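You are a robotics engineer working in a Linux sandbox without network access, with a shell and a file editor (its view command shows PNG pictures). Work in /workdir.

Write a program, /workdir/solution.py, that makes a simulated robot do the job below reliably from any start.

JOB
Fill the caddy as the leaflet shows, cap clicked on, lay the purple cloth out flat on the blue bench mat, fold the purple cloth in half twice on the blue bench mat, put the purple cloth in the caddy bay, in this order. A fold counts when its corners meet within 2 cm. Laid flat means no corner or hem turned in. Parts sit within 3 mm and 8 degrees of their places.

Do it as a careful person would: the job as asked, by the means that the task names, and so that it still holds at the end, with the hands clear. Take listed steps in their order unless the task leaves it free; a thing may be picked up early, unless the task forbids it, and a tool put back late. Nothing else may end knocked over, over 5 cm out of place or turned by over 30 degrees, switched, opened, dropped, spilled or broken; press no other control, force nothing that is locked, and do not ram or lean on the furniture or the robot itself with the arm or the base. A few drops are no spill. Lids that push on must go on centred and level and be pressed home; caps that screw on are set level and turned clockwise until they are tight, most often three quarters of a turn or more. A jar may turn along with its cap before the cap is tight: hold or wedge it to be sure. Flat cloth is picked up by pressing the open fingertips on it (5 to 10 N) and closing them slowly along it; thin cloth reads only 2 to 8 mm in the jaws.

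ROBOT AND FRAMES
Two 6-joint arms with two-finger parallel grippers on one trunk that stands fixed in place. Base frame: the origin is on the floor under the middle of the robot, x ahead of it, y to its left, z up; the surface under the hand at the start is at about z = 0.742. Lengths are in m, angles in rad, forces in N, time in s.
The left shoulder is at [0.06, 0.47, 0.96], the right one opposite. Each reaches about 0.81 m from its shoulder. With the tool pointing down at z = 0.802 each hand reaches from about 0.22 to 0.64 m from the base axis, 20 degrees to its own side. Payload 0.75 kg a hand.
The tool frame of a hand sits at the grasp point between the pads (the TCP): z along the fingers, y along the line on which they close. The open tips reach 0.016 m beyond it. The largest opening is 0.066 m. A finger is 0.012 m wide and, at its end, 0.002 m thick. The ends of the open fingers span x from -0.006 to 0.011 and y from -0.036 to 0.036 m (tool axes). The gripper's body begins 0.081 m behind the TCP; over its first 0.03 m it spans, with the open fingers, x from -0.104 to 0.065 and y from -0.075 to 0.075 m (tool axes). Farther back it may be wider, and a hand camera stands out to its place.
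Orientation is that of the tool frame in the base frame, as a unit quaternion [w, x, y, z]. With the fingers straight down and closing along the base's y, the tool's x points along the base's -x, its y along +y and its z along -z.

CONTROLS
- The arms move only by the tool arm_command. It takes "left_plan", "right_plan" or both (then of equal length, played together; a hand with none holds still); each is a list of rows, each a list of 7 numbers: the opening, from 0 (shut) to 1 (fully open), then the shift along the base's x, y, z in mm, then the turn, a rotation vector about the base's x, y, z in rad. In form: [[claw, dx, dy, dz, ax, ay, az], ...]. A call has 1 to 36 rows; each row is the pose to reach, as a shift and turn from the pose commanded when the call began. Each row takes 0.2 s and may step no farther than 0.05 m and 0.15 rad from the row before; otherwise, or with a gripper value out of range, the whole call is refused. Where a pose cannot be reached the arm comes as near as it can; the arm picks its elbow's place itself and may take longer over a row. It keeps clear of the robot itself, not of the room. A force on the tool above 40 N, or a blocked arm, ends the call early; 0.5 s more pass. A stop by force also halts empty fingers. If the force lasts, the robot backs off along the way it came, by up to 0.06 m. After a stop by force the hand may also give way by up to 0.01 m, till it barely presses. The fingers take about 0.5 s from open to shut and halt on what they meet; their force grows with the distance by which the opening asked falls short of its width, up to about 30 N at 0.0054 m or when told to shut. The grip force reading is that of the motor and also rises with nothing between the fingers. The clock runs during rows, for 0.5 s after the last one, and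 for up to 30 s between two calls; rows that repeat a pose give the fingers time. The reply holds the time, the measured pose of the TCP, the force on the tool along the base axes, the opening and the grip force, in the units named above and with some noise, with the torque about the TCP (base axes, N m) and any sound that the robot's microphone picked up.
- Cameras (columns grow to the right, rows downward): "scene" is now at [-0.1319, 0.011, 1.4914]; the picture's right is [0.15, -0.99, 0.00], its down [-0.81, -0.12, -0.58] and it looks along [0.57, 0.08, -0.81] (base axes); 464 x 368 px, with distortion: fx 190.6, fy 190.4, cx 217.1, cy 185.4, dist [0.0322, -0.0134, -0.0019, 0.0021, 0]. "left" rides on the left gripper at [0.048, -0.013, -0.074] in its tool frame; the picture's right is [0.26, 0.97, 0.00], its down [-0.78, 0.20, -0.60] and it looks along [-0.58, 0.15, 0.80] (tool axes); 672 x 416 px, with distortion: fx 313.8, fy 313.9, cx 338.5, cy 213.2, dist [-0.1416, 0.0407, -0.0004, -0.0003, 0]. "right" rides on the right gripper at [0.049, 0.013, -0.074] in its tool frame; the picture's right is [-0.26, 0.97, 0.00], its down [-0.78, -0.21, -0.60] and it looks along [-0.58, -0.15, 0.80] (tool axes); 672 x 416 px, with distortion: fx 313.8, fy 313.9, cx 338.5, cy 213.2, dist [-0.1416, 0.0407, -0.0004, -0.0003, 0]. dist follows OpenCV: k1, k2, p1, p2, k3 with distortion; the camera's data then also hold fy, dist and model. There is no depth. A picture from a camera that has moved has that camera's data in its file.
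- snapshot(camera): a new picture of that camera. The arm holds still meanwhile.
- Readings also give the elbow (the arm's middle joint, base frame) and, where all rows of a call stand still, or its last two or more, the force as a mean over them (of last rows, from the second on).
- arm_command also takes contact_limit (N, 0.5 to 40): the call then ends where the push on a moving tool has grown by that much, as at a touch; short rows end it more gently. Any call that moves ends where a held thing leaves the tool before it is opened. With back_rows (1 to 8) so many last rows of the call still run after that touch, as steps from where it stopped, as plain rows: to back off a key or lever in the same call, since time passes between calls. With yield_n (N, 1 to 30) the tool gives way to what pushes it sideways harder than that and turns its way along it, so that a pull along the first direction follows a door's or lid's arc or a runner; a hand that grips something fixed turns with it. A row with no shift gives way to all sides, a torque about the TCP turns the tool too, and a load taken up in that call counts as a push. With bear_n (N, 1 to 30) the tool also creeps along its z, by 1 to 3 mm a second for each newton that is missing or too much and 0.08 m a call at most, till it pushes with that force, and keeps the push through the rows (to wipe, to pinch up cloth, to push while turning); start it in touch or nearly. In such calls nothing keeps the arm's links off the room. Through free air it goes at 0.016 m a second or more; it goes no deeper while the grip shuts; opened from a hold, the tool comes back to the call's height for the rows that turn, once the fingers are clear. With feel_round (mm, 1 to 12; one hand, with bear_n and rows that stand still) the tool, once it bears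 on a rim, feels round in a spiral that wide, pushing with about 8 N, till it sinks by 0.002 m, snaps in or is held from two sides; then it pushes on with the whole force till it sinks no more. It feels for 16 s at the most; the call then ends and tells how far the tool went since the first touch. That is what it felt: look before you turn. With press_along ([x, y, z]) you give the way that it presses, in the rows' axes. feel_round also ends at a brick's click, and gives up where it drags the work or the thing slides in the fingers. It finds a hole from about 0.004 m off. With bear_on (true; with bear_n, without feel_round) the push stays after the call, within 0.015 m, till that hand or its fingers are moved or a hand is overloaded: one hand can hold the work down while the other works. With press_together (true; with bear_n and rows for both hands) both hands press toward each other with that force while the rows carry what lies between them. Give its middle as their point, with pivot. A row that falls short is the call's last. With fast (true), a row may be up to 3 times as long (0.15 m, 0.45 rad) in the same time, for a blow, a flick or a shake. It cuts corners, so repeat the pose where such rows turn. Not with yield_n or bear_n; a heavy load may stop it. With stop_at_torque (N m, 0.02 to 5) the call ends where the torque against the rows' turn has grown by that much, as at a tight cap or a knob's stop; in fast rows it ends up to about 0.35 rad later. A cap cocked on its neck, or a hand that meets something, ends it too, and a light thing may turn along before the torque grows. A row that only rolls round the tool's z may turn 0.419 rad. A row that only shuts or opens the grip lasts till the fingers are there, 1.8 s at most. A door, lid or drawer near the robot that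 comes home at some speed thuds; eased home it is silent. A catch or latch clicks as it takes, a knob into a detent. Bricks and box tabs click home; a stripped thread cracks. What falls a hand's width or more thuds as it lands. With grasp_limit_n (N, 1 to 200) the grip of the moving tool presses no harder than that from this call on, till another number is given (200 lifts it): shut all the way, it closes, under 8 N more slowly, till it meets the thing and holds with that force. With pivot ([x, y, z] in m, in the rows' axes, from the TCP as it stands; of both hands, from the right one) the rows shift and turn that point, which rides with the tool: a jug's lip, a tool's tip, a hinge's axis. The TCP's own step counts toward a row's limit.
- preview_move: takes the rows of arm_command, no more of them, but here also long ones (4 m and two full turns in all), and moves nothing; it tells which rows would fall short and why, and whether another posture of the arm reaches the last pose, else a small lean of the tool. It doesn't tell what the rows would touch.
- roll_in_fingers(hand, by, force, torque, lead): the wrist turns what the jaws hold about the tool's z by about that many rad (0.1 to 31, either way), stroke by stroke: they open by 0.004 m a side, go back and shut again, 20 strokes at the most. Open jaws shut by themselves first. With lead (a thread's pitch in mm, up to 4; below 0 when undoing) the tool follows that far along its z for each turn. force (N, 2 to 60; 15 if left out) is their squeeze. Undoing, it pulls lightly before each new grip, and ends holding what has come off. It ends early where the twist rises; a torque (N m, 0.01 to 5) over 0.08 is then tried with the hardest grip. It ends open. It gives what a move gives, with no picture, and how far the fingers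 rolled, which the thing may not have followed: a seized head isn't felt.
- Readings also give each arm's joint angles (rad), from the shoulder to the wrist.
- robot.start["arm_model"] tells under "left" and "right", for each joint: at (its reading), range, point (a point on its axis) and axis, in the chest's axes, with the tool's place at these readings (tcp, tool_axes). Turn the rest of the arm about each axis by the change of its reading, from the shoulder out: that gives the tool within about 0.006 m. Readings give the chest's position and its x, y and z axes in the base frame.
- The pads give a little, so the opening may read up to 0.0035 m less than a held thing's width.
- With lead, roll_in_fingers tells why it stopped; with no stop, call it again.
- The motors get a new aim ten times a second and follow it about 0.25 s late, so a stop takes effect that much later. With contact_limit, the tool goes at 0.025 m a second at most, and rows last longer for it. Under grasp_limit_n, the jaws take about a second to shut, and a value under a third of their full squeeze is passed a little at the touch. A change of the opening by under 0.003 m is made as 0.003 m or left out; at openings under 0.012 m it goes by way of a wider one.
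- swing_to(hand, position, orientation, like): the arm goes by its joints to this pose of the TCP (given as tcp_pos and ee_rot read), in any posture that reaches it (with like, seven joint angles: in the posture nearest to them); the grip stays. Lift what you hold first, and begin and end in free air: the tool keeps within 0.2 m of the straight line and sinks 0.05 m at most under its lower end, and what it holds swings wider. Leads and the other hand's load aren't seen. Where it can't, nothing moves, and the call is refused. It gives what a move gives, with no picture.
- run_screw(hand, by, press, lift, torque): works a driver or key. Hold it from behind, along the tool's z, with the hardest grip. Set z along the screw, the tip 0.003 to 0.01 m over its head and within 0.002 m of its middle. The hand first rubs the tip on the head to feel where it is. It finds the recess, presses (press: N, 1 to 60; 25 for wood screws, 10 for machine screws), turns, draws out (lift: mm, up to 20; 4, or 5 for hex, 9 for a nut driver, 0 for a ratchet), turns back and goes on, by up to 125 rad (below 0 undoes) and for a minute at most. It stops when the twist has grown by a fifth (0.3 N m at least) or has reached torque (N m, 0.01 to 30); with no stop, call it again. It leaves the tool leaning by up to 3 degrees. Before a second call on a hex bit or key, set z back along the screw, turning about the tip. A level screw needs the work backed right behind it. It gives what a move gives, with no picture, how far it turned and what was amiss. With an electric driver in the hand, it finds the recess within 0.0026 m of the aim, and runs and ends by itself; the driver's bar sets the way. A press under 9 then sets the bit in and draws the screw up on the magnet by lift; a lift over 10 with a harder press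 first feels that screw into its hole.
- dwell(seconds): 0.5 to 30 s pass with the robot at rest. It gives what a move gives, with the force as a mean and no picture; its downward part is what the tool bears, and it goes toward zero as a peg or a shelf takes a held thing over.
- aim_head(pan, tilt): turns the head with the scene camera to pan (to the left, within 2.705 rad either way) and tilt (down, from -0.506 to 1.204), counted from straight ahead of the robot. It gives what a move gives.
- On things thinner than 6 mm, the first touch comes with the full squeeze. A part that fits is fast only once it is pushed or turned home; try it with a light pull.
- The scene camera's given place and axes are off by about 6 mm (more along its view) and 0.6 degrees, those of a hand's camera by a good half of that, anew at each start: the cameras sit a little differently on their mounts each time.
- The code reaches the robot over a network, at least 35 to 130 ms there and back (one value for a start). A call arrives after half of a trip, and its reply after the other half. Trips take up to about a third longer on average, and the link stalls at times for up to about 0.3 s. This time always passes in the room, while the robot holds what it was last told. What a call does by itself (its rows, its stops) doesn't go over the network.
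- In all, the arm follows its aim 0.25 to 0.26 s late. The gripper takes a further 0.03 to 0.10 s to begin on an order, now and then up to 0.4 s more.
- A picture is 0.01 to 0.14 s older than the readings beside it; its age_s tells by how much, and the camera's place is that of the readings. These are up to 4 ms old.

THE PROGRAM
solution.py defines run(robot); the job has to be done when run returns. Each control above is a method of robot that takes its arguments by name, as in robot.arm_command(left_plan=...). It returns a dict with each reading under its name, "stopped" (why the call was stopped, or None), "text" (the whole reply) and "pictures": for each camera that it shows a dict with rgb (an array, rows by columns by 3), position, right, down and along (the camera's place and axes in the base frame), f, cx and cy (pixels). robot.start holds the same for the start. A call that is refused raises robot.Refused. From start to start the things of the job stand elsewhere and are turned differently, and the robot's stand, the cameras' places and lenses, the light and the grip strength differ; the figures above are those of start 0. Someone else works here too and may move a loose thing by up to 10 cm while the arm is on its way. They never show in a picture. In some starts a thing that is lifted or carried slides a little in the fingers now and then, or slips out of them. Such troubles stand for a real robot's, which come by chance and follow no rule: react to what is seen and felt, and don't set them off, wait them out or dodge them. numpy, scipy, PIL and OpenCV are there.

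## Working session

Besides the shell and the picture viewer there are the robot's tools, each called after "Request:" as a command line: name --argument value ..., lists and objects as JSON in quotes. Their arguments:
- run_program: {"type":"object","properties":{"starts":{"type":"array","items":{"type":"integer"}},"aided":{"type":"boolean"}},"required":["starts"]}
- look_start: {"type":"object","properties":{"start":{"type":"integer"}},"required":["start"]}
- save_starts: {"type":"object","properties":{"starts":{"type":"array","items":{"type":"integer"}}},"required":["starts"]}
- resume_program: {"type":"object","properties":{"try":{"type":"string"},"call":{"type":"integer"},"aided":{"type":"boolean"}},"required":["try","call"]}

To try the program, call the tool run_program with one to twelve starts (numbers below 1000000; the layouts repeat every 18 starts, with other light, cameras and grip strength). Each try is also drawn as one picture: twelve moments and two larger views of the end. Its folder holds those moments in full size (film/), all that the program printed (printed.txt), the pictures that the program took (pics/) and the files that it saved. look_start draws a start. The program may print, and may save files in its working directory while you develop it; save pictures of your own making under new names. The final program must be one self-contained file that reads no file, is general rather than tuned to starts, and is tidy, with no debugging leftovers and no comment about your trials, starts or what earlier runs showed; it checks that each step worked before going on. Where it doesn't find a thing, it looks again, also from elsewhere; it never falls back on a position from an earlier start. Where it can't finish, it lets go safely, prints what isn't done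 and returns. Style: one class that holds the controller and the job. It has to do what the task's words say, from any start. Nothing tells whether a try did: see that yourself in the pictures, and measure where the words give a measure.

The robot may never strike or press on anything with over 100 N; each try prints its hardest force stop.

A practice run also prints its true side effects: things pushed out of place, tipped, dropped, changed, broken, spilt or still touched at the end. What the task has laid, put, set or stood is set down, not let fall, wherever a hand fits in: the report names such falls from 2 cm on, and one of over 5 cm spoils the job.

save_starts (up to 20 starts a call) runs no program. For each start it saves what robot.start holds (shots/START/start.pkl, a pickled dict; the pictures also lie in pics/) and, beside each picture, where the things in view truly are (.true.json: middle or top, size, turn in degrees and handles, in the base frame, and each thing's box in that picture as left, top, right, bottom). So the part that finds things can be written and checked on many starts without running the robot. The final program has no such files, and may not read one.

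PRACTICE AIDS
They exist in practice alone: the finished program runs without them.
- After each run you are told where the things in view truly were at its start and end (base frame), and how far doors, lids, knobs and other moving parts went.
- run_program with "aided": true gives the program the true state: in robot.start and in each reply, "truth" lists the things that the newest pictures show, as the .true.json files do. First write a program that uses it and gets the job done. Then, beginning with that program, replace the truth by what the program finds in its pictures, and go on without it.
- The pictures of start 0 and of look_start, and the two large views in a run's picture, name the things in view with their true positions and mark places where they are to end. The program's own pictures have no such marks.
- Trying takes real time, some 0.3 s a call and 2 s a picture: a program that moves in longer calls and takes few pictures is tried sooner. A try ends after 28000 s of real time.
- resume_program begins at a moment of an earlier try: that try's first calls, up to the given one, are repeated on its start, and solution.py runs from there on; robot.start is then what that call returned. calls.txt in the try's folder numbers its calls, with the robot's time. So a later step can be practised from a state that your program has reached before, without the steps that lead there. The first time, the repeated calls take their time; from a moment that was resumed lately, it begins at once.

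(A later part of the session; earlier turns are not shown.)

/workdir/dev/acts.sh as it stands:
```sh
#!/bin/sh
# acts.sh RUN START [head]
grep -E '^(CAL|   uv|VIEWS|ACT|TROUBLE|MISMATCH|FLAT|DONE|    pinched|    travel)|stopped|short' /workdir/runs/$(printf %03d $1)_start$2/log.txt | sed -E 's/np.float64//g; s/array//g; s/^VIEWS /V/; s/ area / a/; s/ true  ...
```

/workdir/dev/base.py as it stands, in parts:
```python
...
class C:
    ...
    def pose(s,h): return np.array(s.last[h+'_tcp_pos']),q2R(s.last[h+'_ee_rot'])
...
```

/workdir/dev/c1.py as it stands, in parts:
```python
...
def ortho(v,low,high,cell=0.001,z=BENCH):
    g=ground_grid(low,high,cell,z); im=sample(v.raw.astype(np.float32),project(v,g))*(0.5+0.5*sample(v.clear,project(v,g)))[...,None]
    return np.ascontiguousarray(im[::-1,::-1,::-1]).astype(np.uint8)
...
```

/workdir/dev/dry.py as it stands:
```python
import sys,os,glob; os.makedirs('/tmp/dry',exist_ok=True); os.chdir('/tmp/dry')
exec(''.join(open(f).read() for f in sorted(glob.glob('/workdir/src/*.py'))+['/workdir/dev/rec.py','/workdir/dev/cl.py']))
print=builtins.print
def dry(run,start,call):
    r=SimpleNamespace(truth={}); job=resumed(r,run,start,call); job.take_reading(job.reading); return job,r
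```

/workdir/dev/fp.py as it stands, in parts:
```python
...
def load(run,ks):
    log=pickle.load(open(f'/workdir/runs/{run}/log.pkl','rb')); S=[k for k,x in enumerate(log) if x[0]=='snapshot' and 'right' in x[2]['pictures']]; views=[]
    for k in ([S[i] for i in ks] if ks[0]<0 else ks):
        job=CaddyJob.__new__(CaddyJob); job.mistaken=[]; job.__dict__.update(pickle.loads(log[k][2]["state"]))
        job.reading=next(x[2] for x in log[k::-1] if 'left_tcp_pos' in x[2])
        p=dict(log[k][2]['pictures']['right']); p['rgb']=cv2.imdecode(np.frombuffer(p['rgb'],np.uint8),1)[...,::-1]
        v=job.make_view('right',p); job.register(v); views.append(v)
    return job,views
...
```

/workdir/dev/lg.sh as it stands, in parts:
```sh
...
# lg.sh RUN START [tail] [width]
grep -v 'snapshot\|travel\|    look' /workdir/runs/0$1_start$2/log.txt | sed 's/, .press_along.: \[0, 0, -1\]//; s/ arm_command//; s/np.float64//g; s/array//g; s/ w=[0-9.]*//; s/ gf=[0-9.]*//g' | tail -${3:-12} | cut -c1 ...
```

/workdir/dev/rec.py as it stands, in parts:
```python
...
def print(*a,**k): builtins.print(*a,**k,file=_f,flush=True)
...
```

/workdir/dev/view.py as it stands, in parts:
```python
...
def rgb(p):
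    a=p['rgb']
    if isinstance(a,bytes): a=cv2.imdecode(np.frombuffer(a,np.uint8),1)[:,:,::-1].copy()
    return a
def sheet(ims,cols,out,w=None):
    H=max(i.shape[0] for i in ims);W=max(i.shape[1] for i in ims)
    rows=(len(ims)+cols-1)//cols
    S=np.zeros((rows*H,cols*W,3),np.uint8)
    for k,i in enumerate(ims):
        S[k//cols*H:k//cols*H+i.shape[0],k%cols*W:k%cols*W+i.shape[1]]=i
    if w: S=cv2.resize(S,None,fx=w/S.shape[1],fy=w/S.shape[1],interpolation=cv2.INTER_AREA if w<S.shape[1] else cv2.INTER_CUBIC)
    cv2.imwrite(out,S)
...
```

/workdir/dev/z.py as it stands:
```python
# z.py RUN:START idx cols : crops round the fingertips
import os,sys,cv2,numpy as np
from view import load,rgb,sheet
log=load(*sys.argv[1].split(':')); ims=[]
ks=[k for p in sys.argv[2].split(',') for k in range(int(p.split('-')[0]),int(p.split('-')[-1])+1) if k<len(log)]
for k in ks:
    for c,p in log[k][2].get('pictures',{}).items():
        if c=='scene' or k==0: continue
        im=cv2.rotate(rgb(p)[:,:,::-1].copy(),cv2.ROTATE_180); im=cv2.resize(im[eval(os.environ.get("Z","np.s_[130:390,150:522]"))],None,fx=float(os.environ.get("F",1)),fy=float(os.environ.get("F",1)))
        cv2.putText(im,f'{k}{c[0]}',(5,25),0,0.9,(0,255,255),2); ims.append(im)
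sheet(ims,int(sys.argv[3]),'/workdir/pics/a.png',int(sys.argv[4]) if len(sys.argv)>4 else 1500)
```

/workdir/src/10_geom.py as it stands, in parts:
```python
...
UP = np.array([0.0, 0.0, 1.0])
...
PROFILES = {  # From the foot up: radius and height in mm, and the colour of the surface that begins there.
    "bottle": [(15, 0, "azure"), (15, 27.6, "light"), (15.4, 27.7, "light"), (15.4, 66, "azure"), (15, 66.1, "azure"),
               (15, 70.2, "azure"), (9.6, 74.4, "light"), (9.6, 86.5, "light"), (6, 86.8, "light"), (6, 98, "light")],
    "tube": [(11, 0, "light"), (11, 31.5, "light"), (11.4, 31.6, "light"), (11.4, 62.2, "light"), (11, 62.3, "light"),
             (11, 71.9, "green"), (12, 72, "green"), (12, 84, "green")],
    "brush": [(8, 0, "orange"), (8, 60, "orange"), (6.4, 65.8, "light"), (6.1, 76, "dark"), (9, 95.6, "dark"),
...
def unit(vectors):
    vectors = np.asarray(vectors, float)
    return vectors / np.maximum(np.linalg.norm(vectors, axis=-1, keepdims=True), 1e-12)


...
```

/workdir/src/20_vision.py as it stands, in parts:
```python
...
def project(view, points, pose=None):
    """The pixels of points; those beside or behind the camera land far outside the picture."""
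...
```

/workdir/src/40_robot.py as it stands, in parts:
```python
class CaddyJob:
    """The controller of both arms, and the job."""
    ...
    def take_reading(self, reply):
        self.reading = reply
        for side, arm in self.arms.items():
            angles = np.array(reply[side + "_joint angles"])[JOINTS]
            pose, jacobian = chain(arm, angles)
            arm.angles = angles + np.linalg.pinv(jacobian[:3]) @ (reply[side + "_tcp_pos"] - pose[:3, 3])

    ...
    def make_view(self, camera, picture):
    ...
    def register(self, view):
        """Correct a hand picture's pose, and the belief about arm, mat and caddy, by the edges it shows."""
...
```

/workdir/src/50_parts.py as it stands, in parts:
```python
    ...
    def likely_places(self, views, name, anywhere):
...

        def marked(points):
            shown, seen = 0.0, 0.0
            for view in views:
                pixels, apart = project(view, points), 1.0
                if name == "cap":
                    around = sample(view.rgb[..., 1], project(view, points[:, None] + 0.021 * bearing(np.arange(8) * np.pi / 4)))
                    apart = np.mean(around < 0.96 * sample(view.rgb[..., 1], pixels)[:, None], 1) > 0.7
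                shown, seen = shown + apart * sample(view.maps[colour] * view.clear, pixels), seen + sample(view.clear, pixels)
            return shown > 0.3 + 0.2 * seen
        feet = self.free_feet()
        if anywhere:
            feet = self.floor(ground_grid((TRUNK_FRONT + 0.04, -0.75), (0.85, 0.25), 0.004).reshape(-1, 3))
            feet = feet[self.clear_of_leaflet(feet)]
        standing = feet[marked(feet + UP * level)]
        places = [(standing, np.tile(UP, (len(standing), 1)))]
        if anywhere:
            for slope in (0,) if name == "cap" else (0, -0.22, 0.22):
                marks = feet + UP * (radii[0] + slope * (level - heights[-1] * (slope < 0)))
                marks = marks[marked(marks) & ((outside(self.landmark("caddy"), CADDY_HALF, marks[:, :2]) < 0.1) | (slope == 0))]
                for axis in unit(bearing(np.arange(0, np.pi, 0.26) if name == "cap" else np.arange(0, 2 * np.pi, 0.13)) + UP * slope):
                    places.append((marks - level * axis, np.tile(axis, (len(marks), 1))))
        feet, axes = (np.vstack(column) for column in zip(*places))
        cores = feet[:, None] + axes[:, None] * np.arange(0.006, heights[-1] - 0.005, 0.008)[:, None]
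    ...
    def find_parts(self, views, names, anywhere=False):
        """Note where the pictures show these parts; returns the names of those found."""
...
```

```bash
cd /workdir && for s in 201 203 204; do grep -v "^  #\|    look" runs/099_start$s/log.txt | cut -c1-120 | grep -v TRUE | head -14; grep "Not done" runs/099_start$s/log.txt | sed 's/.*(/(/'; done; grep "    look" runs/099_start203/log.txt | head -3
```

```text
CAL right [599, 599, 594, 597, 599] 597
    find bottle 128 0.28 [ 0.4978 -0.2299  0.742 ] [0. 0. 1.]
    find tube 67 0.71 [ 0.4708 -0.1131  0.742 ] [0. 0. 1.]
    find brush 159 0.7 [ 0.6446 -0.4244  0.742 ] [0. 0. 1.]
    find cap 1736 0.94 [ 0.6117 -0.4664  0.742 ] [0. 0. 1.]
PART bottle
    find bottle 7855 0.47 [ 0.498 -0.222  0.742] [0. 0. 1.]
    find tube 4415 0.8 [ 0.47  -0.11   0.742] [0. 0. 1.]
    find brush 8075 0.73 [ 0.642 -0.422  0.742] [0. 0. 1.]
    find cap 22142 0.96 [ 0.61  -0.466  0.742] [0. 0. 1.]
Not done: putting the bottle in its place; putting the cap in its place; putting the tube in its place; putting the brus
MISMATCH end [88, 90, 130, 157, 195, 219] z [-1, -1, 8, -1]
(the bottle is not to be seen)
CAL right [849, 849, 852, 857, 856] 861
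    find bottle 83 0.49 [ 0.6365 -0.4169  0.742 ] [0. 0. 1.]
    find tube 92 0.83 [ 0.6103 -0.5458  0.742 ] [0. 0. 1.]
    find brush 160 0.85 [ 0.6458 -0.4737  0.742 ] [0. 0. 1.]
    find cap 1584 0.92 [ 0.5518 -0.2586  0.742 ] [0. 0. 1.]
PART bottle
    find bottle 6897 0.58 [ 0.6082 -0.4156  0.757 ] [ 0.985  -0.1723  0.    ]
    find tube 3783 0.86 [ 0.61  -0.55   0.742] [0. 0. 1.]
    find brush 7210 0.81 [ 0.646 -0.474  0.742] [0. 0. 1.]
    find cap 18715 0.95 [ 0.55  -0.262  0.742] [0. 0. 1.]
    grasp bottle 0.012 6.06 [ 0.47 -0.08 -0.88]
    sight bottle [ -0.1   2.2   1.9 204.4  -0.6] 0.1 0.53
    find bottle 73 0.45 [ 0.6482 -0.4114  0.742 ] [0. 0. 1.]
    find bottle 6485 0.31 [ 0.6618 -0.468   0.757 ] [0.0108 0.9999 0.    ]
(the bottle is not to be seen)
CAL right [697, 692, 696, 697, 699] 698
    find bottle 182 0.48 [ 0.4777 -0.3086  0.742 ] [0. 0. 1.]
    find tube 104 0.89 [ 0.615 -0.384  0.742] [0. 0. 1.]
    find brush 200 0.9 [ 0.6446 -0.4799  0.742 ] [0. 0. 1.]
    find cap 1766 0.94 [ 0.57   -0.4527  0.742 ] [0. 0. 1.]
PART bottle
    find bottle 10311 0.5 [ 0.4491 -0.3153  0.757 ] [0.9249 0.3802 0.    ]
    find tube 1511 0.9 [ 0.614 -0.382  0.742] [0. 0. 1.]
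    find brush 6202 0.87 [ 0.642 -0.478  0.742] [0. 0. 1.]
    find cap 11678 0.96 [ 0.57  -0.454  0.742] [0. 0. 1.]
    grasp bottle 0.013 4.76 [ 0.27  0.11 -0.96]
    sight bottle [  0.8  -0.3 -12.9 -60.9  28.5] 0.07 0.37
    find bottle 134 0.4 [ 0.5272 -0.3082  0.742 ] [0. 0. 1.]
    find bottle 10439 0.41 [ 0.568  -0.3023  0.757 ] [-0.9998  0.0216  0.    ]
(the bottle is not to be seen)
    look [-1.1 -0.3 -0.3 -3.1  1.3 -0.7  0.  -0.5  0.1 -0.  -0.6  0.4] 107 137 caddy 0.76
    look [-0.6 -0.4 -0.6  0.5  0.6  1.9 -0.3  0.2 -0.1 -0.3  0.3 -0.3] 155 194 caddy 0.8
    look [ 0.   0.2 -0.1  2.   0.9 -1.1 -0.2  0.   0.1  0.1  0.1 -0.2] 169 232 caddy 0.74
```

```bash
cd /workdir && sed -n 27,50p src/20_vision.py; cat dev/fp.py; diff <(sed -n '/def part_likeness/,/^def fit_part/p' old/src11/20_vision.py) /dev/null | head -30; grep -h "find bottle" runs/09[01]*/log.txt | cut -c1-30 | tr '\n' ' '
```

```text
def ramp(values, low, high):
    return np.clip((values - low) / (high - low), 0, 1)


def colour_maps(rgb):
    """How much each pixel looks like each of the job's colours, from 0 to 1."""
    red, green, blue = np.moveaxis(np.log(rgb + 8), -1, 0)
    value = rgb.max(-1)
    cool, leafy = blue - red, green - (red + blue) / 2
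    on_mat = (cool > 0.48) & (np.abs(leafy + 0.025) < 0.095) & (value > 45)
    if on_mat.mean() > 0.01:
        value = value * 118 / np.median(value[on_mat])
    grey = ramp(np.abs(cool), 0.42, 0.28) * ramp(np.abs(leafy), 0.16, 0.09)
    return {
        "mat": ramp(cool, 0.33, 0.48) * ramp(leafy, -0.20, -0.12) * ramp(leafy, 0.14, 0.07) * ramp(value, 30, 45),
        "purple": ramp(leafy, -0.10, -0.18) * ramp(blue - green, 0.15, 0.3) * ramp(red - green, -0.12, -0.02),
        "azure": ramp(cool, 0.6, 0.85) * ramp(leafy, 0.05, 0.13),
        "green": ramp(leafy, 0.2, 0.35) * ramp(green - blue, 0.1, 0.25),
        "orange": ramp(-cool, 0.55, 0.85) * ramp(green - blue, 0.15, 0.35),
        "light": grey * ramp(value, 65, 95),
        "dark": grey * ramp(value, 105, 80),
        "any": np.ones_like(value),
    }

import sys,pickle,glob,time
exec(''.join(open(f).read() for f in sorted(glob.glob('/workdir/src/*.py')))); np.set_printoptions(precision=3,suppress=True,linewidth=200)
def load(run,ks):
    log=pickle.load(open(f'/workdir/runs/{run}/log.pkl','rb')); S=[k for k,x in enumerate(log) if x[0]=='snapshot' and 'right' in x[2]['pictures']]; views=[]
    for k in ([S[i] for i in ks] if ks[0]<0 else ks):
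        job=CaddyJob.__new__(CaddyJob); job.mistaken=[]; job.__dict__.update(pickle.loads(log[k][2]["state"]))
        job.reading=next(x[2] for x in log[k::-1] if 'left_tcp_pos' in x[2])
        p=dict(log[k][2]['pictures']['right']); p['rgb']=cv2.imdecode(np.frombuffer(p['rgb'],np.uint8),1)[...,::-1]
        v=job.make_view('right',p); job.register(v); views.append(v)
    return job,views
if __name__=='__main__':
  DEBUG=1
  for run in sys.argv[1:]:
    job,views=load(run,range(-5,0)); job.parts={'bottle':job.seat('bottle')}; t=time.time()
    job.find_parts(views,list(PROFILES),True); print(time.time()-t)
    for n,P in list(job.parts.items()):
        print(n,'centre',carry(P,UP*profile_of(n)[1][-1]/2)); t=time.time()
        if n=='cap': job.sight(n,views[4])
        job.plan_grasp(n); print(round(time.time()-t,1))
1,24d0
< def part_likeness(views, name, feet, axes):
<     """How much the pictures look like a part with its foot and axis at each of these places, up to 1."""
<     radii, heights, colours = profile_of(name)
<     levels = np.linspace(0.004, heights[-1] - 0.004, max(int(heights[-1] / 0.012), 3))
<     total, seen = 0.0, 0.0
<     for view in views:
<         across = unit(np.cross(axes, view.pose[:3, 3] - feet))
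<         front = np.cross(across, axes)
<         top, gap = feet + heights[-1] * axes, 0.005
<         probes = [(colours[0], feet + radii[0] * front + [[gap * axes], [-gap * axes]]),
<                   (colours[-1], top + [[-gap * axes], [(gap * axes - radii[-1] * front)]])]
<         for level in levels:
<             radius, centre = np.interp(level, heights, radii), feet + level * axes
<             for side in (across, -across):
<                 probes.append((colours[np.searchsorted(heights, level) - 1],
<                                centre + [[radius * (0.6 * side + 0.8 * front)], [(radius + gap) * side]]))
<         for colour, points in probes:
<             pixels = project(view, points[:, 0])
<             (inside, outside), clear = sample(view.maps[colour], pixels), sample(view.clear, pixels).min(0)
<             total, seen = total + clear * inside * (1 - 0.7 * outside), seen + clear
<     return total / (seen + 0.3 * len(probes))
< 
< 
< def fit_part(view, name, pose, spread):
    find bottle 0.66 [ 0.6675      find bottle 0.68 [ 0.6434      find bottle 0.85 [ 0.5226      find bottle 0.9 [ 0.517  -     find bottle 0.89 [ 0.5015      find bottle 0.88 [ 0.532       find bottle 0.78 [ 0.5512      find bottle 0.78 [ 0.4817      find bottle 0.9 [ 0.5163 -     find bottle 0.89 [ 0.5013  
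```

```bash
cd /workdir/dev && cat > mp.py <<'EOF'
import sys; sys.argv=sys.argv[:1]+['x']
exec(open('fp.py').read().split("if __name__")[0])
from view import sheet
ims=[]
for run in ('099_start201','099_start203','099_start204','099_start200'):
    log=pickle.load(open(f'/workdir/runs/{run}/log.pkl','rb')); S=[k for k,x in enumerate(log) if x[0]=='snapshot' and 'right' in x[2]['pictures']]
    job,views=load(run,S[5:7]); T={t['name']:t for x in log[:15] for t in x[2].get('truth') or []}; c=np.array(T['screen cleaner bottle']['centre'])
    st=job.belief; 
    job2,vs=load(run,S[4:6])
    for k in S[:5]:
        p=log[k][2]['pictures']['right']; box=[t for t in log[k][2]['truth'] if t['name']=='screen cleaner bottle']
        if not box or 'box' not in box[0]: continue
    k=S[3]; p=dict(log[k][2]['pictures']['right']); p['rgb']=cv2.imdecode(np.frombuffer(p['rgb'],np.uint8),1)[...,::-1]; v=job.make_view('right',p)
    u,w=project(v,c).astype(int); u=np.clip(u,70,600); w=np.clip(w,70,346); sl=np.s_[w-70:w+70,u-70:u+70]
    m=np.dstack([v.maps['azure'],v.maps['light'],v.maps['mat']*0.4])*255
    ims+=[cv2.resize(v.rgb[sl][...,::-1].astype(np.uint8),None,fx=2.5,fy=2.5),cv2.resize(m[sl].astype(np.uint8),None,fx=2.5,fy=2.5)]
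    r,g,b=np.moveaxis(np.log(v.rgb[sl]+8),-1,0); cool=b-r; leafy=g-(r+b)/2; az=(cool>0.5)&(leafy>np.percentile(leafy[cool>0.5],97)); print(run,'mat',np.median(cool).round(2),np.median(leafy).round(3),'azure',np.median(cool[az]).round(2),np.median(leafy[az]).round(3))
sheet(ims,4,'/workdir/pics/a.png',1300)
EOF
python3 mp.py
```

```text
099_start201 mat 0.8 -0.031 azure 1.2 0.187
099_start203 mat 0.32 -0.029 azure 1.32 0.22
099_start204 mat 0.67 -0.023 azure 1.16 0.215
099_start200 mat 0.01 0.013 azure 0.66 -0.017
```

View /workdir/pics/a.png

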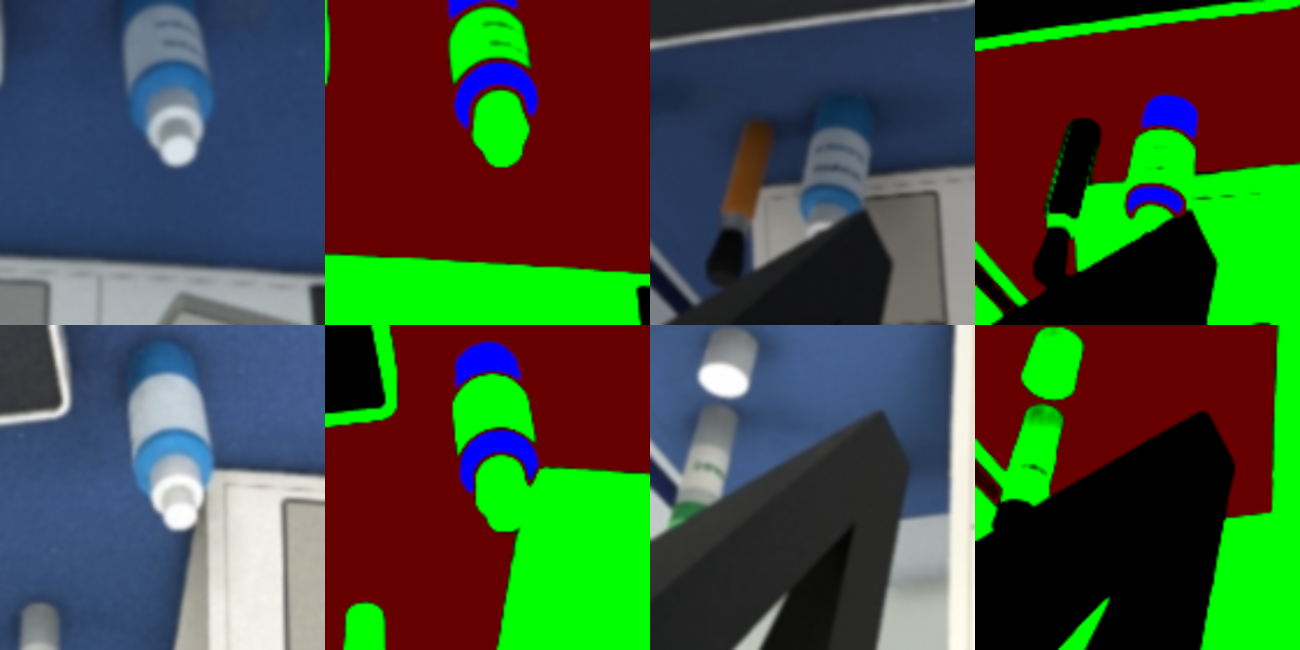

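```bash
cd /workdir && python3 - <<'EOF'
p='src/50_parts.py'; s=open(p).read()
s=s.replace('''        def marked(points):
            shown, seen = 0.0, 0.0
            for view in views:
                pixels, apart = project(view, points), 1.0
''','''        def marked(points, front=0.0):
            shown, seen = 0.0, 0.0
            for view in views:
                pixels, apart = project(view, points + front * unit((view.pose[:3, 3] - points) * (1, 1, 0))), 1.0
''')
s=s.replace('''        standing = feet[marked(feet + UP * level)]
''','''        standing = feet[marked(feet + UP * level, 0.8 * radii[0])]
''')
open(p,'w').write(s)
EOF
cat > dev/fq.py <<'EOF'
import sys; runs=sys.argv[1:]; sys.argv=sys.argv[:1]
exec(open('/workdir/dev/fp.py').read().split("if __name__")[0])
import builtins
for run in runs:
    log=pickle.load(open(f'/workdir/runs/{run}/log.pkl','rb')); S=[k for k,x in enumerate(log) if x[0]=='snapshot' and 'right' in x[2]['pictures']]
    job=CaddyJob.__new__(CaddyJob); job.mistaken=[]; job.__dict__.update(pickle.loads(log[S[5]][2]['state'])); job.held=None; views=[]
    for k in S[:5]:
        job.take_reading(next(x[2] for x in log[k::-1] if 'left_tcp_pos' in x[2]))
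        p=dict(log[k][2]['pictures']['right']); p['rgb']=cv2.imdecode(np.frombuffer(p['rgb'],np.uint8),1)[...,::-1]
        v=job.make_view('right',p); job.register(v); views.append(v)
    out=[]; globals()['print']=lambda *a: out.append(f'{a[1]} {a[2]} {a[3]}'); job.parts={}; job.find_parts(views,PROFILES); builtins.print(run,*out)
EOF
python3 dev/fq.py 099_start20{0,1,2,3,4,5}; sh dev/acts.sh 99 200 70
```

```text
099_start200 bottle 123 0.81 tube 117 0.89 brush 111 0.9 cap 1481 0.94
099_start201 bottle 132 0.88 tube 71 0.71 brush 158 0.7 cap 1262 0.94
099_start202 bottle 293 0.87 tube 85 0.86 brush 189 0.88 cap 1358 0.88
099_start203 bottle 77 0.88 tube 98 0.83 brush 164 0.89 cap 1600 0.92
099_start204 bottle 164 0.86 tube 115 0.9 brush 214 0.9 cap 1408 0.94
099_start205 bottle 171 0.86 tube 106 0.82 brush 151 0.78 cap 1311 0.92
CAL right [769, 776, 773, 763, 763] 770|CAL left [324, 220, 343, 332] 352
V114,116 a0.25 t0.26|DRAG [(2, 3)]|p [0.0018]|#129 left hand out of reach, approached as far as the arm can: row 4 (
V131,133 a0.35 t0.36|HANG False 0.43 [(2, 3), (3, 2)]|spare 0.08|p [0.0028, 0.0046]
V151,153 a0.92 t0.88|FLAT? [304 276 285 274.] [0.6 0.9 2.9 1.9]|HANG True 1.39 [(0, 4), (1, 5)]|p scoop 0.0016|p scoop 0.0|T:the scoop took no cloth
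V181,183 a0.92 t0.87|FLAT? [297 281 290 272.] [10.9  6   8.3  1.4]|HANG False 0.15 [(0, 5), (1, 6)]|spare 0.06|#191 HL|#192 HL|p [0.0023, 0.0023]
V203,205 a0.83 t0.82|HANG True 0.28 [(1, 43), (0, 35)]|spare 0.08|p scoop 0.0028|p scoop 0.0028
V238,240 a0.85 t0.84|HANG True 1.46 [(3, 1), (2, 4)]|#250 HL|p scoop 0.0021|p scoop 0.0016
V272,274 a0.9 t0.9|DRAG [(3, 17)]|p [0.0018]
V289,291 a0.62 t0.63|HANG False 0.53 [(1, 9), (0, 25)]|T:the cloth is not where it was
V299,301 a0.62 t0.63|HANG False 0.23 [(1, 9), (0, 27)]|spare 0.08|p [0.0021, 0.0023]|#315 right hand out of reach, approached as far as the arm can: row 1 
V319,321 a0.87 t0.87|HANG True 1.13 [(3, 2), (2, 4)]|p scoop 0.0016|#341 HL|p scoop 0.0023
V353,355 a0.97 t0.97|FLAT? [295 301 288 283.] [ 1.6 11.9  1.8  2.4]|HANG False 0.25 [(3, 14), (2, 8)]|spare 0.06|#361 right hand out of reach, approached as far as the arm can: row 3 |p [0.0028, 0.0021]|#367 HL|T:the cloth was not carried all the way|#368 right hand out of reach, approached as far as the arm can: row 12
V373,375 a0.19 t0.25|HANG False 0.26 [(3, 20), (1, 59)]|spare 0.06|#384 HL|p [0.0018, 0.0069]
V395,397 a0.65 t0.64|DRAG [(0, 26)]|#403 HL|p [0.0023]
V413,415 a0.35 t0.36|DRAG [(0, 45)]|p [0.0032]|
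```

```bash
cd /workdir && cat dev/ortho.py | head -30; cat > dev/os.sh <<'EOF'
#!/bin/sh
# os.sh COLS RUN START [first] [count] : ortho sheet of all cloth views
cd /workdir; python3 dev/ortho.py $1 $(grep '^VIEWS' runs/$(printf %03d $2)_start$3/log.txt | tail -n +${4:-1} | head -${5:-99} | awk -v r=$2 -v s=$3 '{print r":"s":"$2}')
EOF
sh dev/os.sh 5 99 200 1 10
```

```text
# ortho.py RUN:START:idx,idx ... : top views of the cloth from logged pictures, with true corners and found corners
exec(open('/workdir/dev/dry.py').read())
sys.path.insert(0,'/workdir/dev')
from view import load,rgb as _rgb,sheet
def views_of(run,start,idx,log=None):
    log=log or load(run,start); out=[]
    for k in idx:
        job,r=dry(run,start,k); (c,p),=log[k][2]['pictures'].items(); v=job.make_view(c,dict(p,rgb=_rgb(p))); job.register(v); out.append(v)
    return out,job,r
def topview(views,o,C=None,half=0.24,cell=0.0012,label=''):
    c=o.centre; grid=ground_grid(c-half,c+half,cell,BENCH+0.002); acc=0; W=1e-9
    for v in views:
        px=project(v,grid); w=sample(v.clear,px)*(0.3/np.linalg.norm(grid-v.pose[:3,3],axis=-1))**12
        acc=acc+w[...,None]*np.stack([sample(np.ascontiguousarray(v.rgb[...,i]),px) for i in (2,1,0)],-1); W=W+w
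    im=np.ascontiguousarray(np.clip(acc/W[...,None]*1.2,0,255).astype(np.uint8)[::-1,::-1]); n=im.shape[0]
    P=lambda p: tuple(int(x) for x in (n-1-(np.array(p[:2])-(c-half))/cell)[::-1])
    for k in cloth_corners(o): cv2.circle(im,P(k.point),6,(0,255,0),1); cv2.putText(im,f'{k.score:.2f}',np.add(P(k.point),(6,14)),0,0.4,(0,255,0),1)
    for i,p in enumerate(C if C is not None else []): cv2.circle(im,P(p),2,(0,255,255),-1); cv2.putText(im,str(i),np.add(P(p),(-12,-4)),0,0.5,(0,255,255),1)
    cv2.putText(im,label,(4,16),0,0.55,(255,255,255),1); return im
if __name__=='__main__':
    ims=[]
    for a in sys.argv[2:]:
        run,start,idx=a.split(':'); V,job,r=views_of(int(run),int(start),[int(k) for k in idx.split(',')])
        ims.append(topview(V,cloth_outline(V),np.array(r.truth['purple cloth']['own_corners']),label=a))
    sheet(ims,int(sys.argv[1]),'/workdir/pics/a.png')
```

View /workdir/pics/a.png

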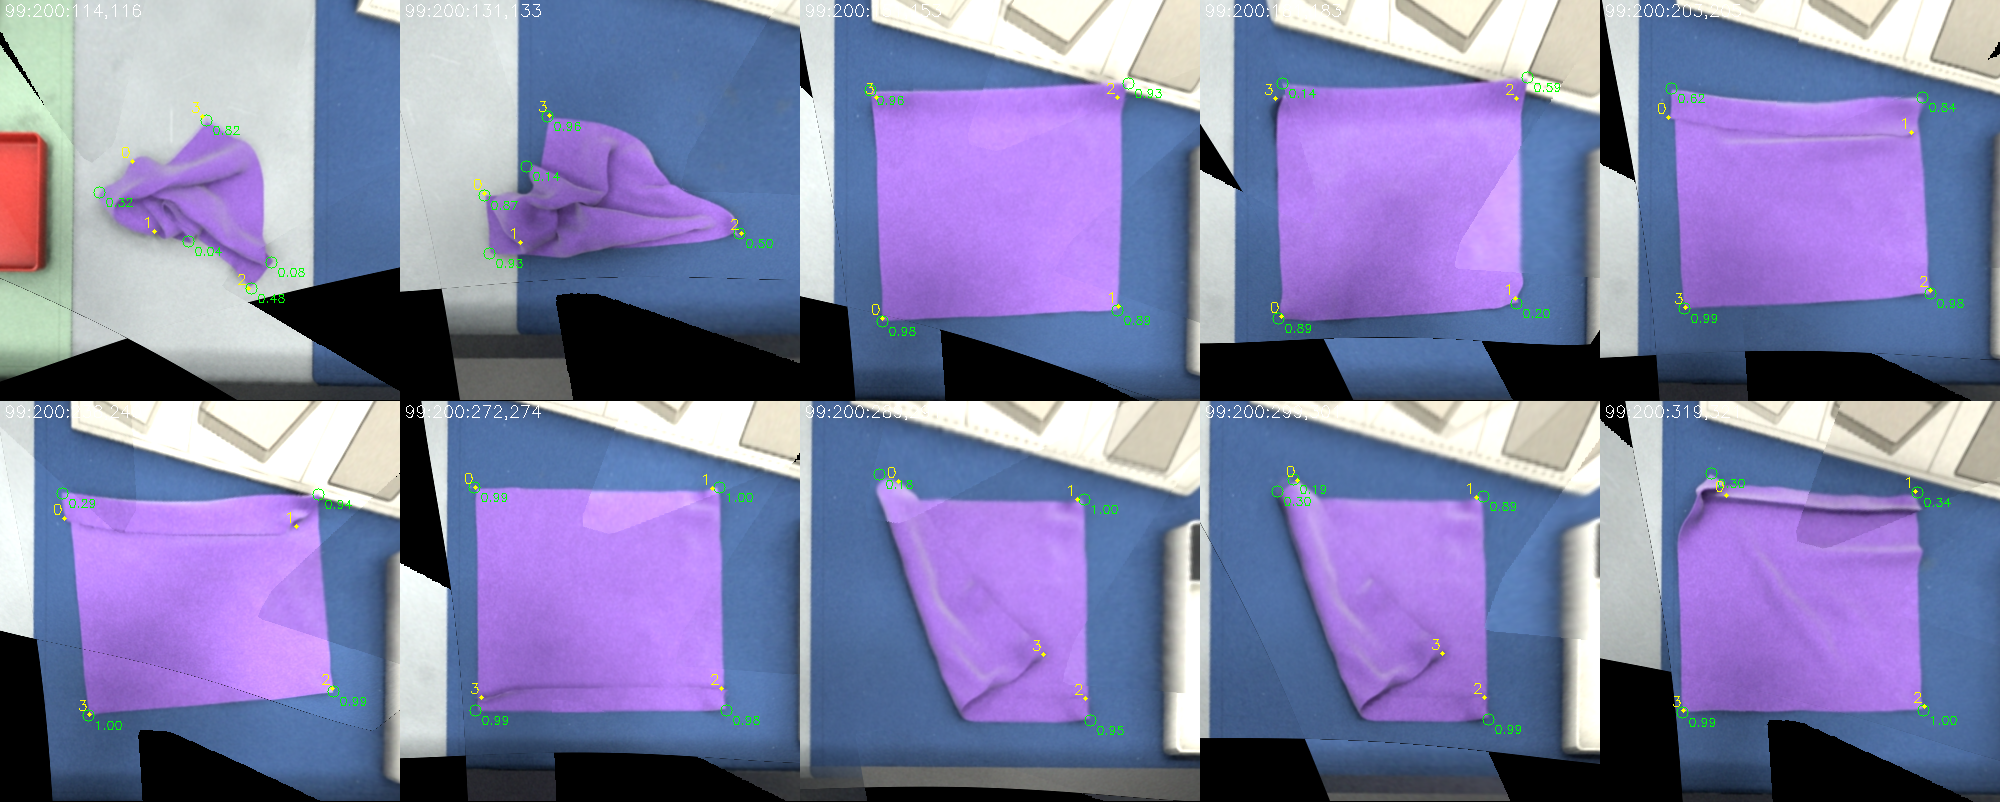

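```bash
cd /workdir && sh dev/acts.sh 99 205 60 100; grep -E "stopped in|out of reach" runs/099_start20[05]/log.txt | grep -v "held thing" | cut -c19-420 | sed 's/F=.*w=/ /' | head -8;  sh dev/os.sh 5 99 205 1 10
```

```text
CAL right [796, 802, 801, 803, 800] 803|CAL left [321, 349, 342, 338] 352
V112,114 a0.27 t0.29|DRAG [(2, 8)]|p [0.0021]|#127 left hand out of reach, approached as far as the arm can: row 1 (row 1: joint 2 at its end (1 i
V129,131 a0.36 t0.36|HANG False 0.19 [(2, 13), (3, 7)]|spare 0.08|p [0.0021, 0.0]|T:the pinch took no cloth
V146,148 a0.34 t0.35|HANG False 0.21 [(2, 8), (3, 8)]|spare 0.08|p [0.0038, 0.0032]|#160 HL|T:the cloth was not carried all the way
V166,168 a0.15 t0.18|HANG False 0.24 [(0, 53), (1, 28)]|T:the left arm was stopped on its way|T:the left arm was stopped on its way
V176,178,180 a0.2 t0.18|DRAG [(3, 3)]|p [0.0034]
V197,199 a0.27 t0.28|DRAG [(2, 34)]|#204 left hand out of reach, approached as far as the arm can: row 1 (row 1: the arm would meet the |p [0.0048]
V215,217 a0.32 t0.33|HANG False 0.54 [(0, 64), (2, 22)]|spare 0.08|p [0.0019, 0.0034]
V235,237 a0.57 t0.54|HANG False 0.70 [(0, 6), (1, 5)]|spare 0.08|p [0.0021, 0.0023]
V255,257 a0.88 t0.87|HANG True 1.35 [(3, 8), (2, 9)]|p scoop 0.0019|#279 HL|p scoop 0.0017
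V290,292 a0.9 t0.92|FLAT? [297 269 296 266.] [2.5 1.5 7.9 1.5]|HANG False 0.50 [(3, 9), (2, 25)]|    travel 26 0.003 0.003|spare 0.08|#299 stops so far: 1, the hardest at 41 N | stopped in row 6 (right hand): the force on the tool pas|p [0.0021, 0.0]|T:the pinch took no cloth
V309,311 a0.9 t0.91|HANG True 0.30 [(1, 10), (0, 12)]|spare 0.08|p scoop 0.0019|p scoop 0.0017
V345,347 a0.99 t0.97|FLAT? [296 294 298 293.] [11   2.9  5.9  4 ]|HANG True 0.27 [(1, 15), (0, 14)]|spare 0.08|p scoop 0.0021|p scoop 0.0017|
log.txt:  #129 t=239.7 arm_command l n=7 p=[0.3112, -0.0952, 0.8402]  1.0 left hand out of reach, approached as far as the arm can: row 4 (row 4: joint 2 at its end (1 is at the shoulder); short by 0.016 m and 0.017 rad)
log.txt:  #315 t=702.2 arm_command l n=4 p=[0.5149, 0.171, 0.7656]  5.8 right hand out of reach, approached as far as the arm can: row 1 (row 1: the arm can't take that pose from this posture; short by 0.0 m and 0.105 rad)
log.txt:  #361 t=816.7 arm_command l n=6 p=[0.2636, 0.1326, 0.763]  1.4 right hand out of reach, approached as far as the arm can: row 3 (row 3: the arm would meet the robot's body; short by 0.004 m and 0.0 rad)
log.txt:  #368 t=847.2 arm_command r n=12 p=[0.2049, -0.1405, 0.7985]  15.0 right hand out of reach, approached as far as the arm can: row 12 (row 12: the arm would meet the robot's body; short by 0.005 m and 0.0 rad)
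log.txt:  #127 t=239.8 arm_command l n=7 p=[0.3236, -0.0938, 0.8479]  1.0 left hand out of reach, approached as far as the arm can: row 1 (row 1: joint 2 at its end (1 is at the shoulder); short by 0.011 m and 0.017 rad)
log.txt:  #204 t=449.2 arm_command l n=4 p=[0.2569, -0.0538, 0.7591]  1.5 left hand out of reach, approached as far as the arm can: row 1 (row 1: the arm would meet the robot's body; short by 0.0 m and 0.0 rad)
log.txt:  #299 t=707.9 arm_command l n=6 p=[0.261, 0.1417, 0.7596]  3.8 stops so far: 1, the hardest at 41 N | stopped in row 6 (right hand): the force on the tool passed its limit at 41 N (the readings are from after the stop); the commanded pose is now the measured one
```

View /workdir/pics/a.png

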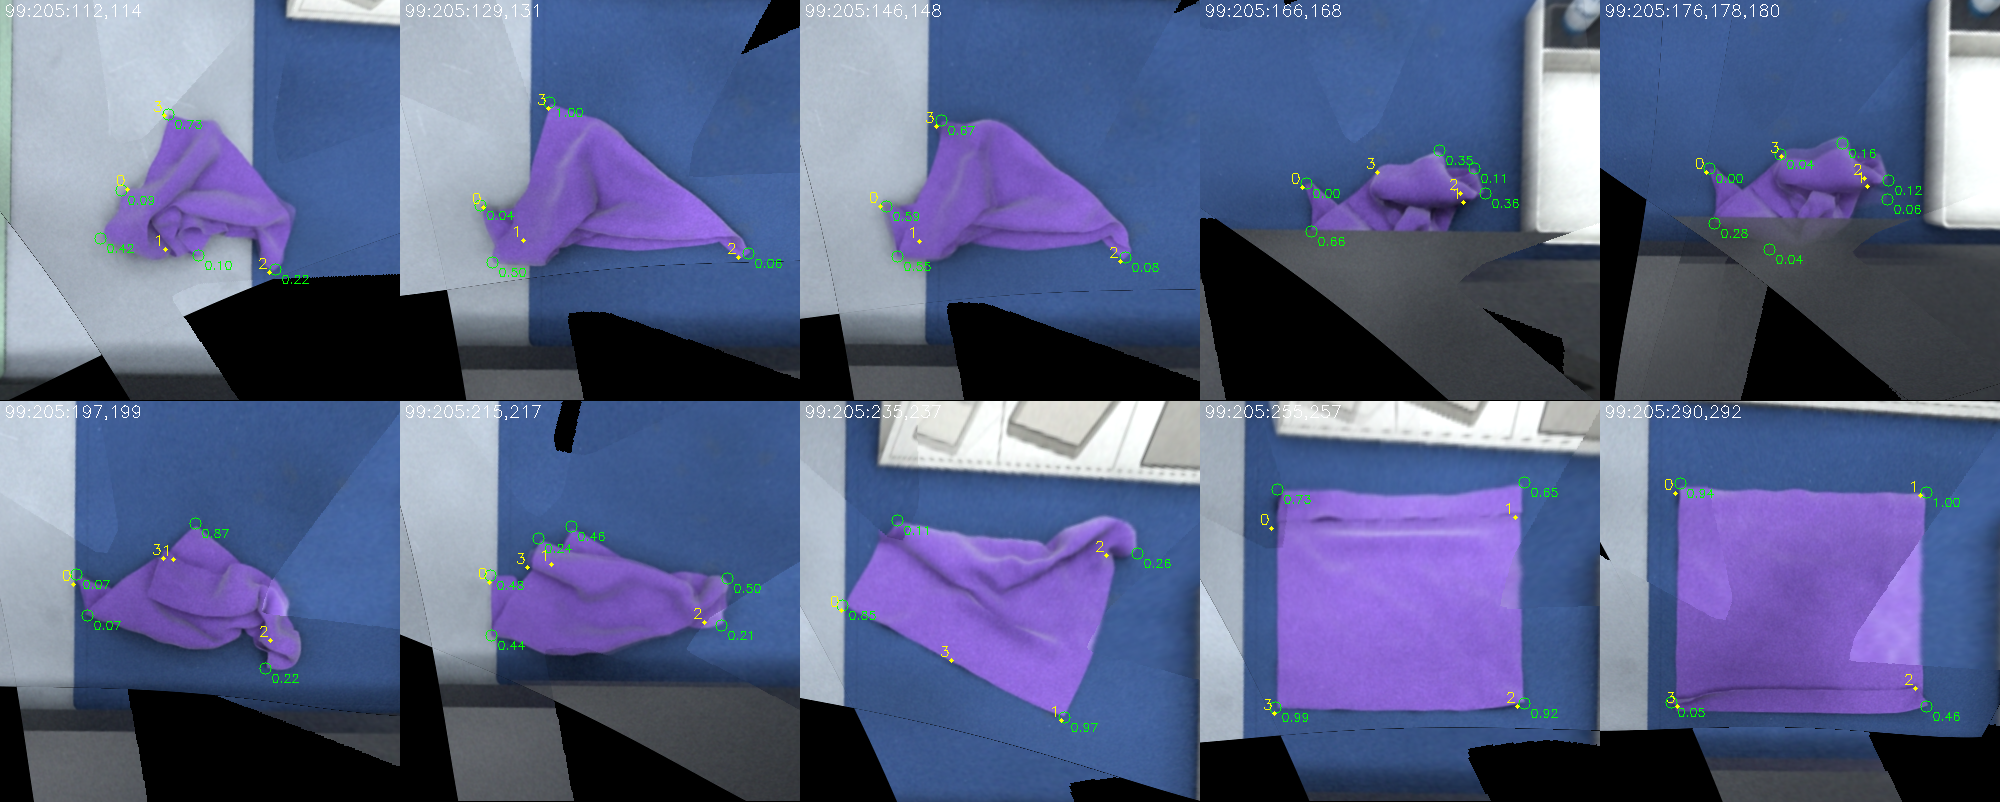

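```bash
cd /workdir && grep -E "^  #(160|169|170|171|172|173|174|298|299) " runs/099_start205/log.txt | cut -c1-330; grep -E "^  #(367) " runs/099_start200/log.txt | cut -c1-250; grep "ACT stayed" runs/099_start202/log.txt; grep -B1 "ACT stayed" runs/099_start202/log.txt | grep -c look; cd dev; Z="np.s_[0:416,0:672]" python3 z.py 99:202 $(grep -B2 "ACT stayed" ../runs/099_start202/log.txt | grep snapshot | awk '{print substr($1,2)}' | tail -3 | tr '\n' ',' | sed 's/,$//') 3 1400
```

```text
  #160 t=332.0 arm_command l n=36 p=[0.2454, 0.1576, 0.9818] F=[0.1, 0.1, 1.7] gap=0.0 gf=25.8 r n=36 p=[0.24, -0.1463, 0.9799] F=[-0.7, -0.1, 0.6] gap=0.0029 gf=33.0  w=6.7 stopped in row 7 (left hand): the held thing left the tool; the commanded pose is now the measured one
  #169 t=368.5 arm_command r n=26 p=[0.2685, -0.1832, 0.8123] F=[0.5, -0.4, 2.3] gap=0.0441 gf=0.1  w=15.9 
  #170 snapshot {'camera': 'right'}
  #171 t=371.2 arm_command l n=9 p=[0.2346, -0.0194, 0.8812] F=[-9.7, 20.5, 31.2] gap=0.0441 gf=0.0  w=6.7 
  #172 t=373.2 arm_command r n=7 p=[0.2697, -0.2025, 0.8648] F=[0.2, 0.1, -3.5] gap=0.0441 gf=0.1  w=5.3 
  #173 t=379.6 arm_command r n=28 p=[0.3019, -0.4975, 1.0108] F=[0.3, 0.2, -2.5] gap=0.0441 gf=0.0  w=19.1 
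  #174 t=381.7 arm_command l n=7 p=[0.2537, 0.0247, 0.9315] F=[2.5, -3.0, -1.4] gap=0.0659 gf=0.1  w=6.3 
  #298 t=706.2 arm_command l n=6 p=[0.2611, 0.1434, 0.7755] F=[0.0, -0.6, 1.2] gap=0.0445 gf=0.2 r n=6 p=[0.266, -0.1442, 0.7574] F=[-2.5, -4.5, 8.0] gap=0.0439 gf=0.0  w=3.1 
  #299 t=707.9 arm_command l n=6 p=[0.261, 0.1417, 0.7596] F=[0.7, 0.7, 3.2] gap=0.0439 gf=0.1 r n=6 p=[0.2667, -0.1429, 0.7572] F=[-1.4, -0.5, 3.5] gap=0.0437 gf=0.0  w=3.8 stops so far: 1, the hardest at 41 N | stopped in row 6 (right hand): the force on the tool passed its limit at 41 N (the readings are from after the stop);
  #367 t=838.4 arm_command l n=36 p=[0.202, 0.1431, 0.9934] F=[-0.2, -0.1, 2.2] gap=0.0 gf=25.7 r n=36 p=[0.2079, -0.1383, 0.9891] F=[0.1, 0.1, 2.1] gap=0.0021 gf=33.2  w=4.9 stopped in row 5 (left hand): the held thing left the tool; the commanded p
ACT stayed 0.0 0.44 0.0048 [[236, 31, -42], [0, 3, 14], [1, 11, 8], [235, 27, -42]]
ACT stayed 0.7 1.0 0.0028 [[103, -70, -43], [105, -73, -35], [108, -64, -31], [99, -68, -44]]
ACT stayed 0.99 1.0 0.0032 [[77, -81, -43], [78, -87, -41], [70, -84, -30], [73, -77, -44]]
ACT stayed 0.64 1.0 0.0036 [[77, -79, -44], [75, -86, -41], [67, -82, -31], [72, -75, -45]]
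4
```

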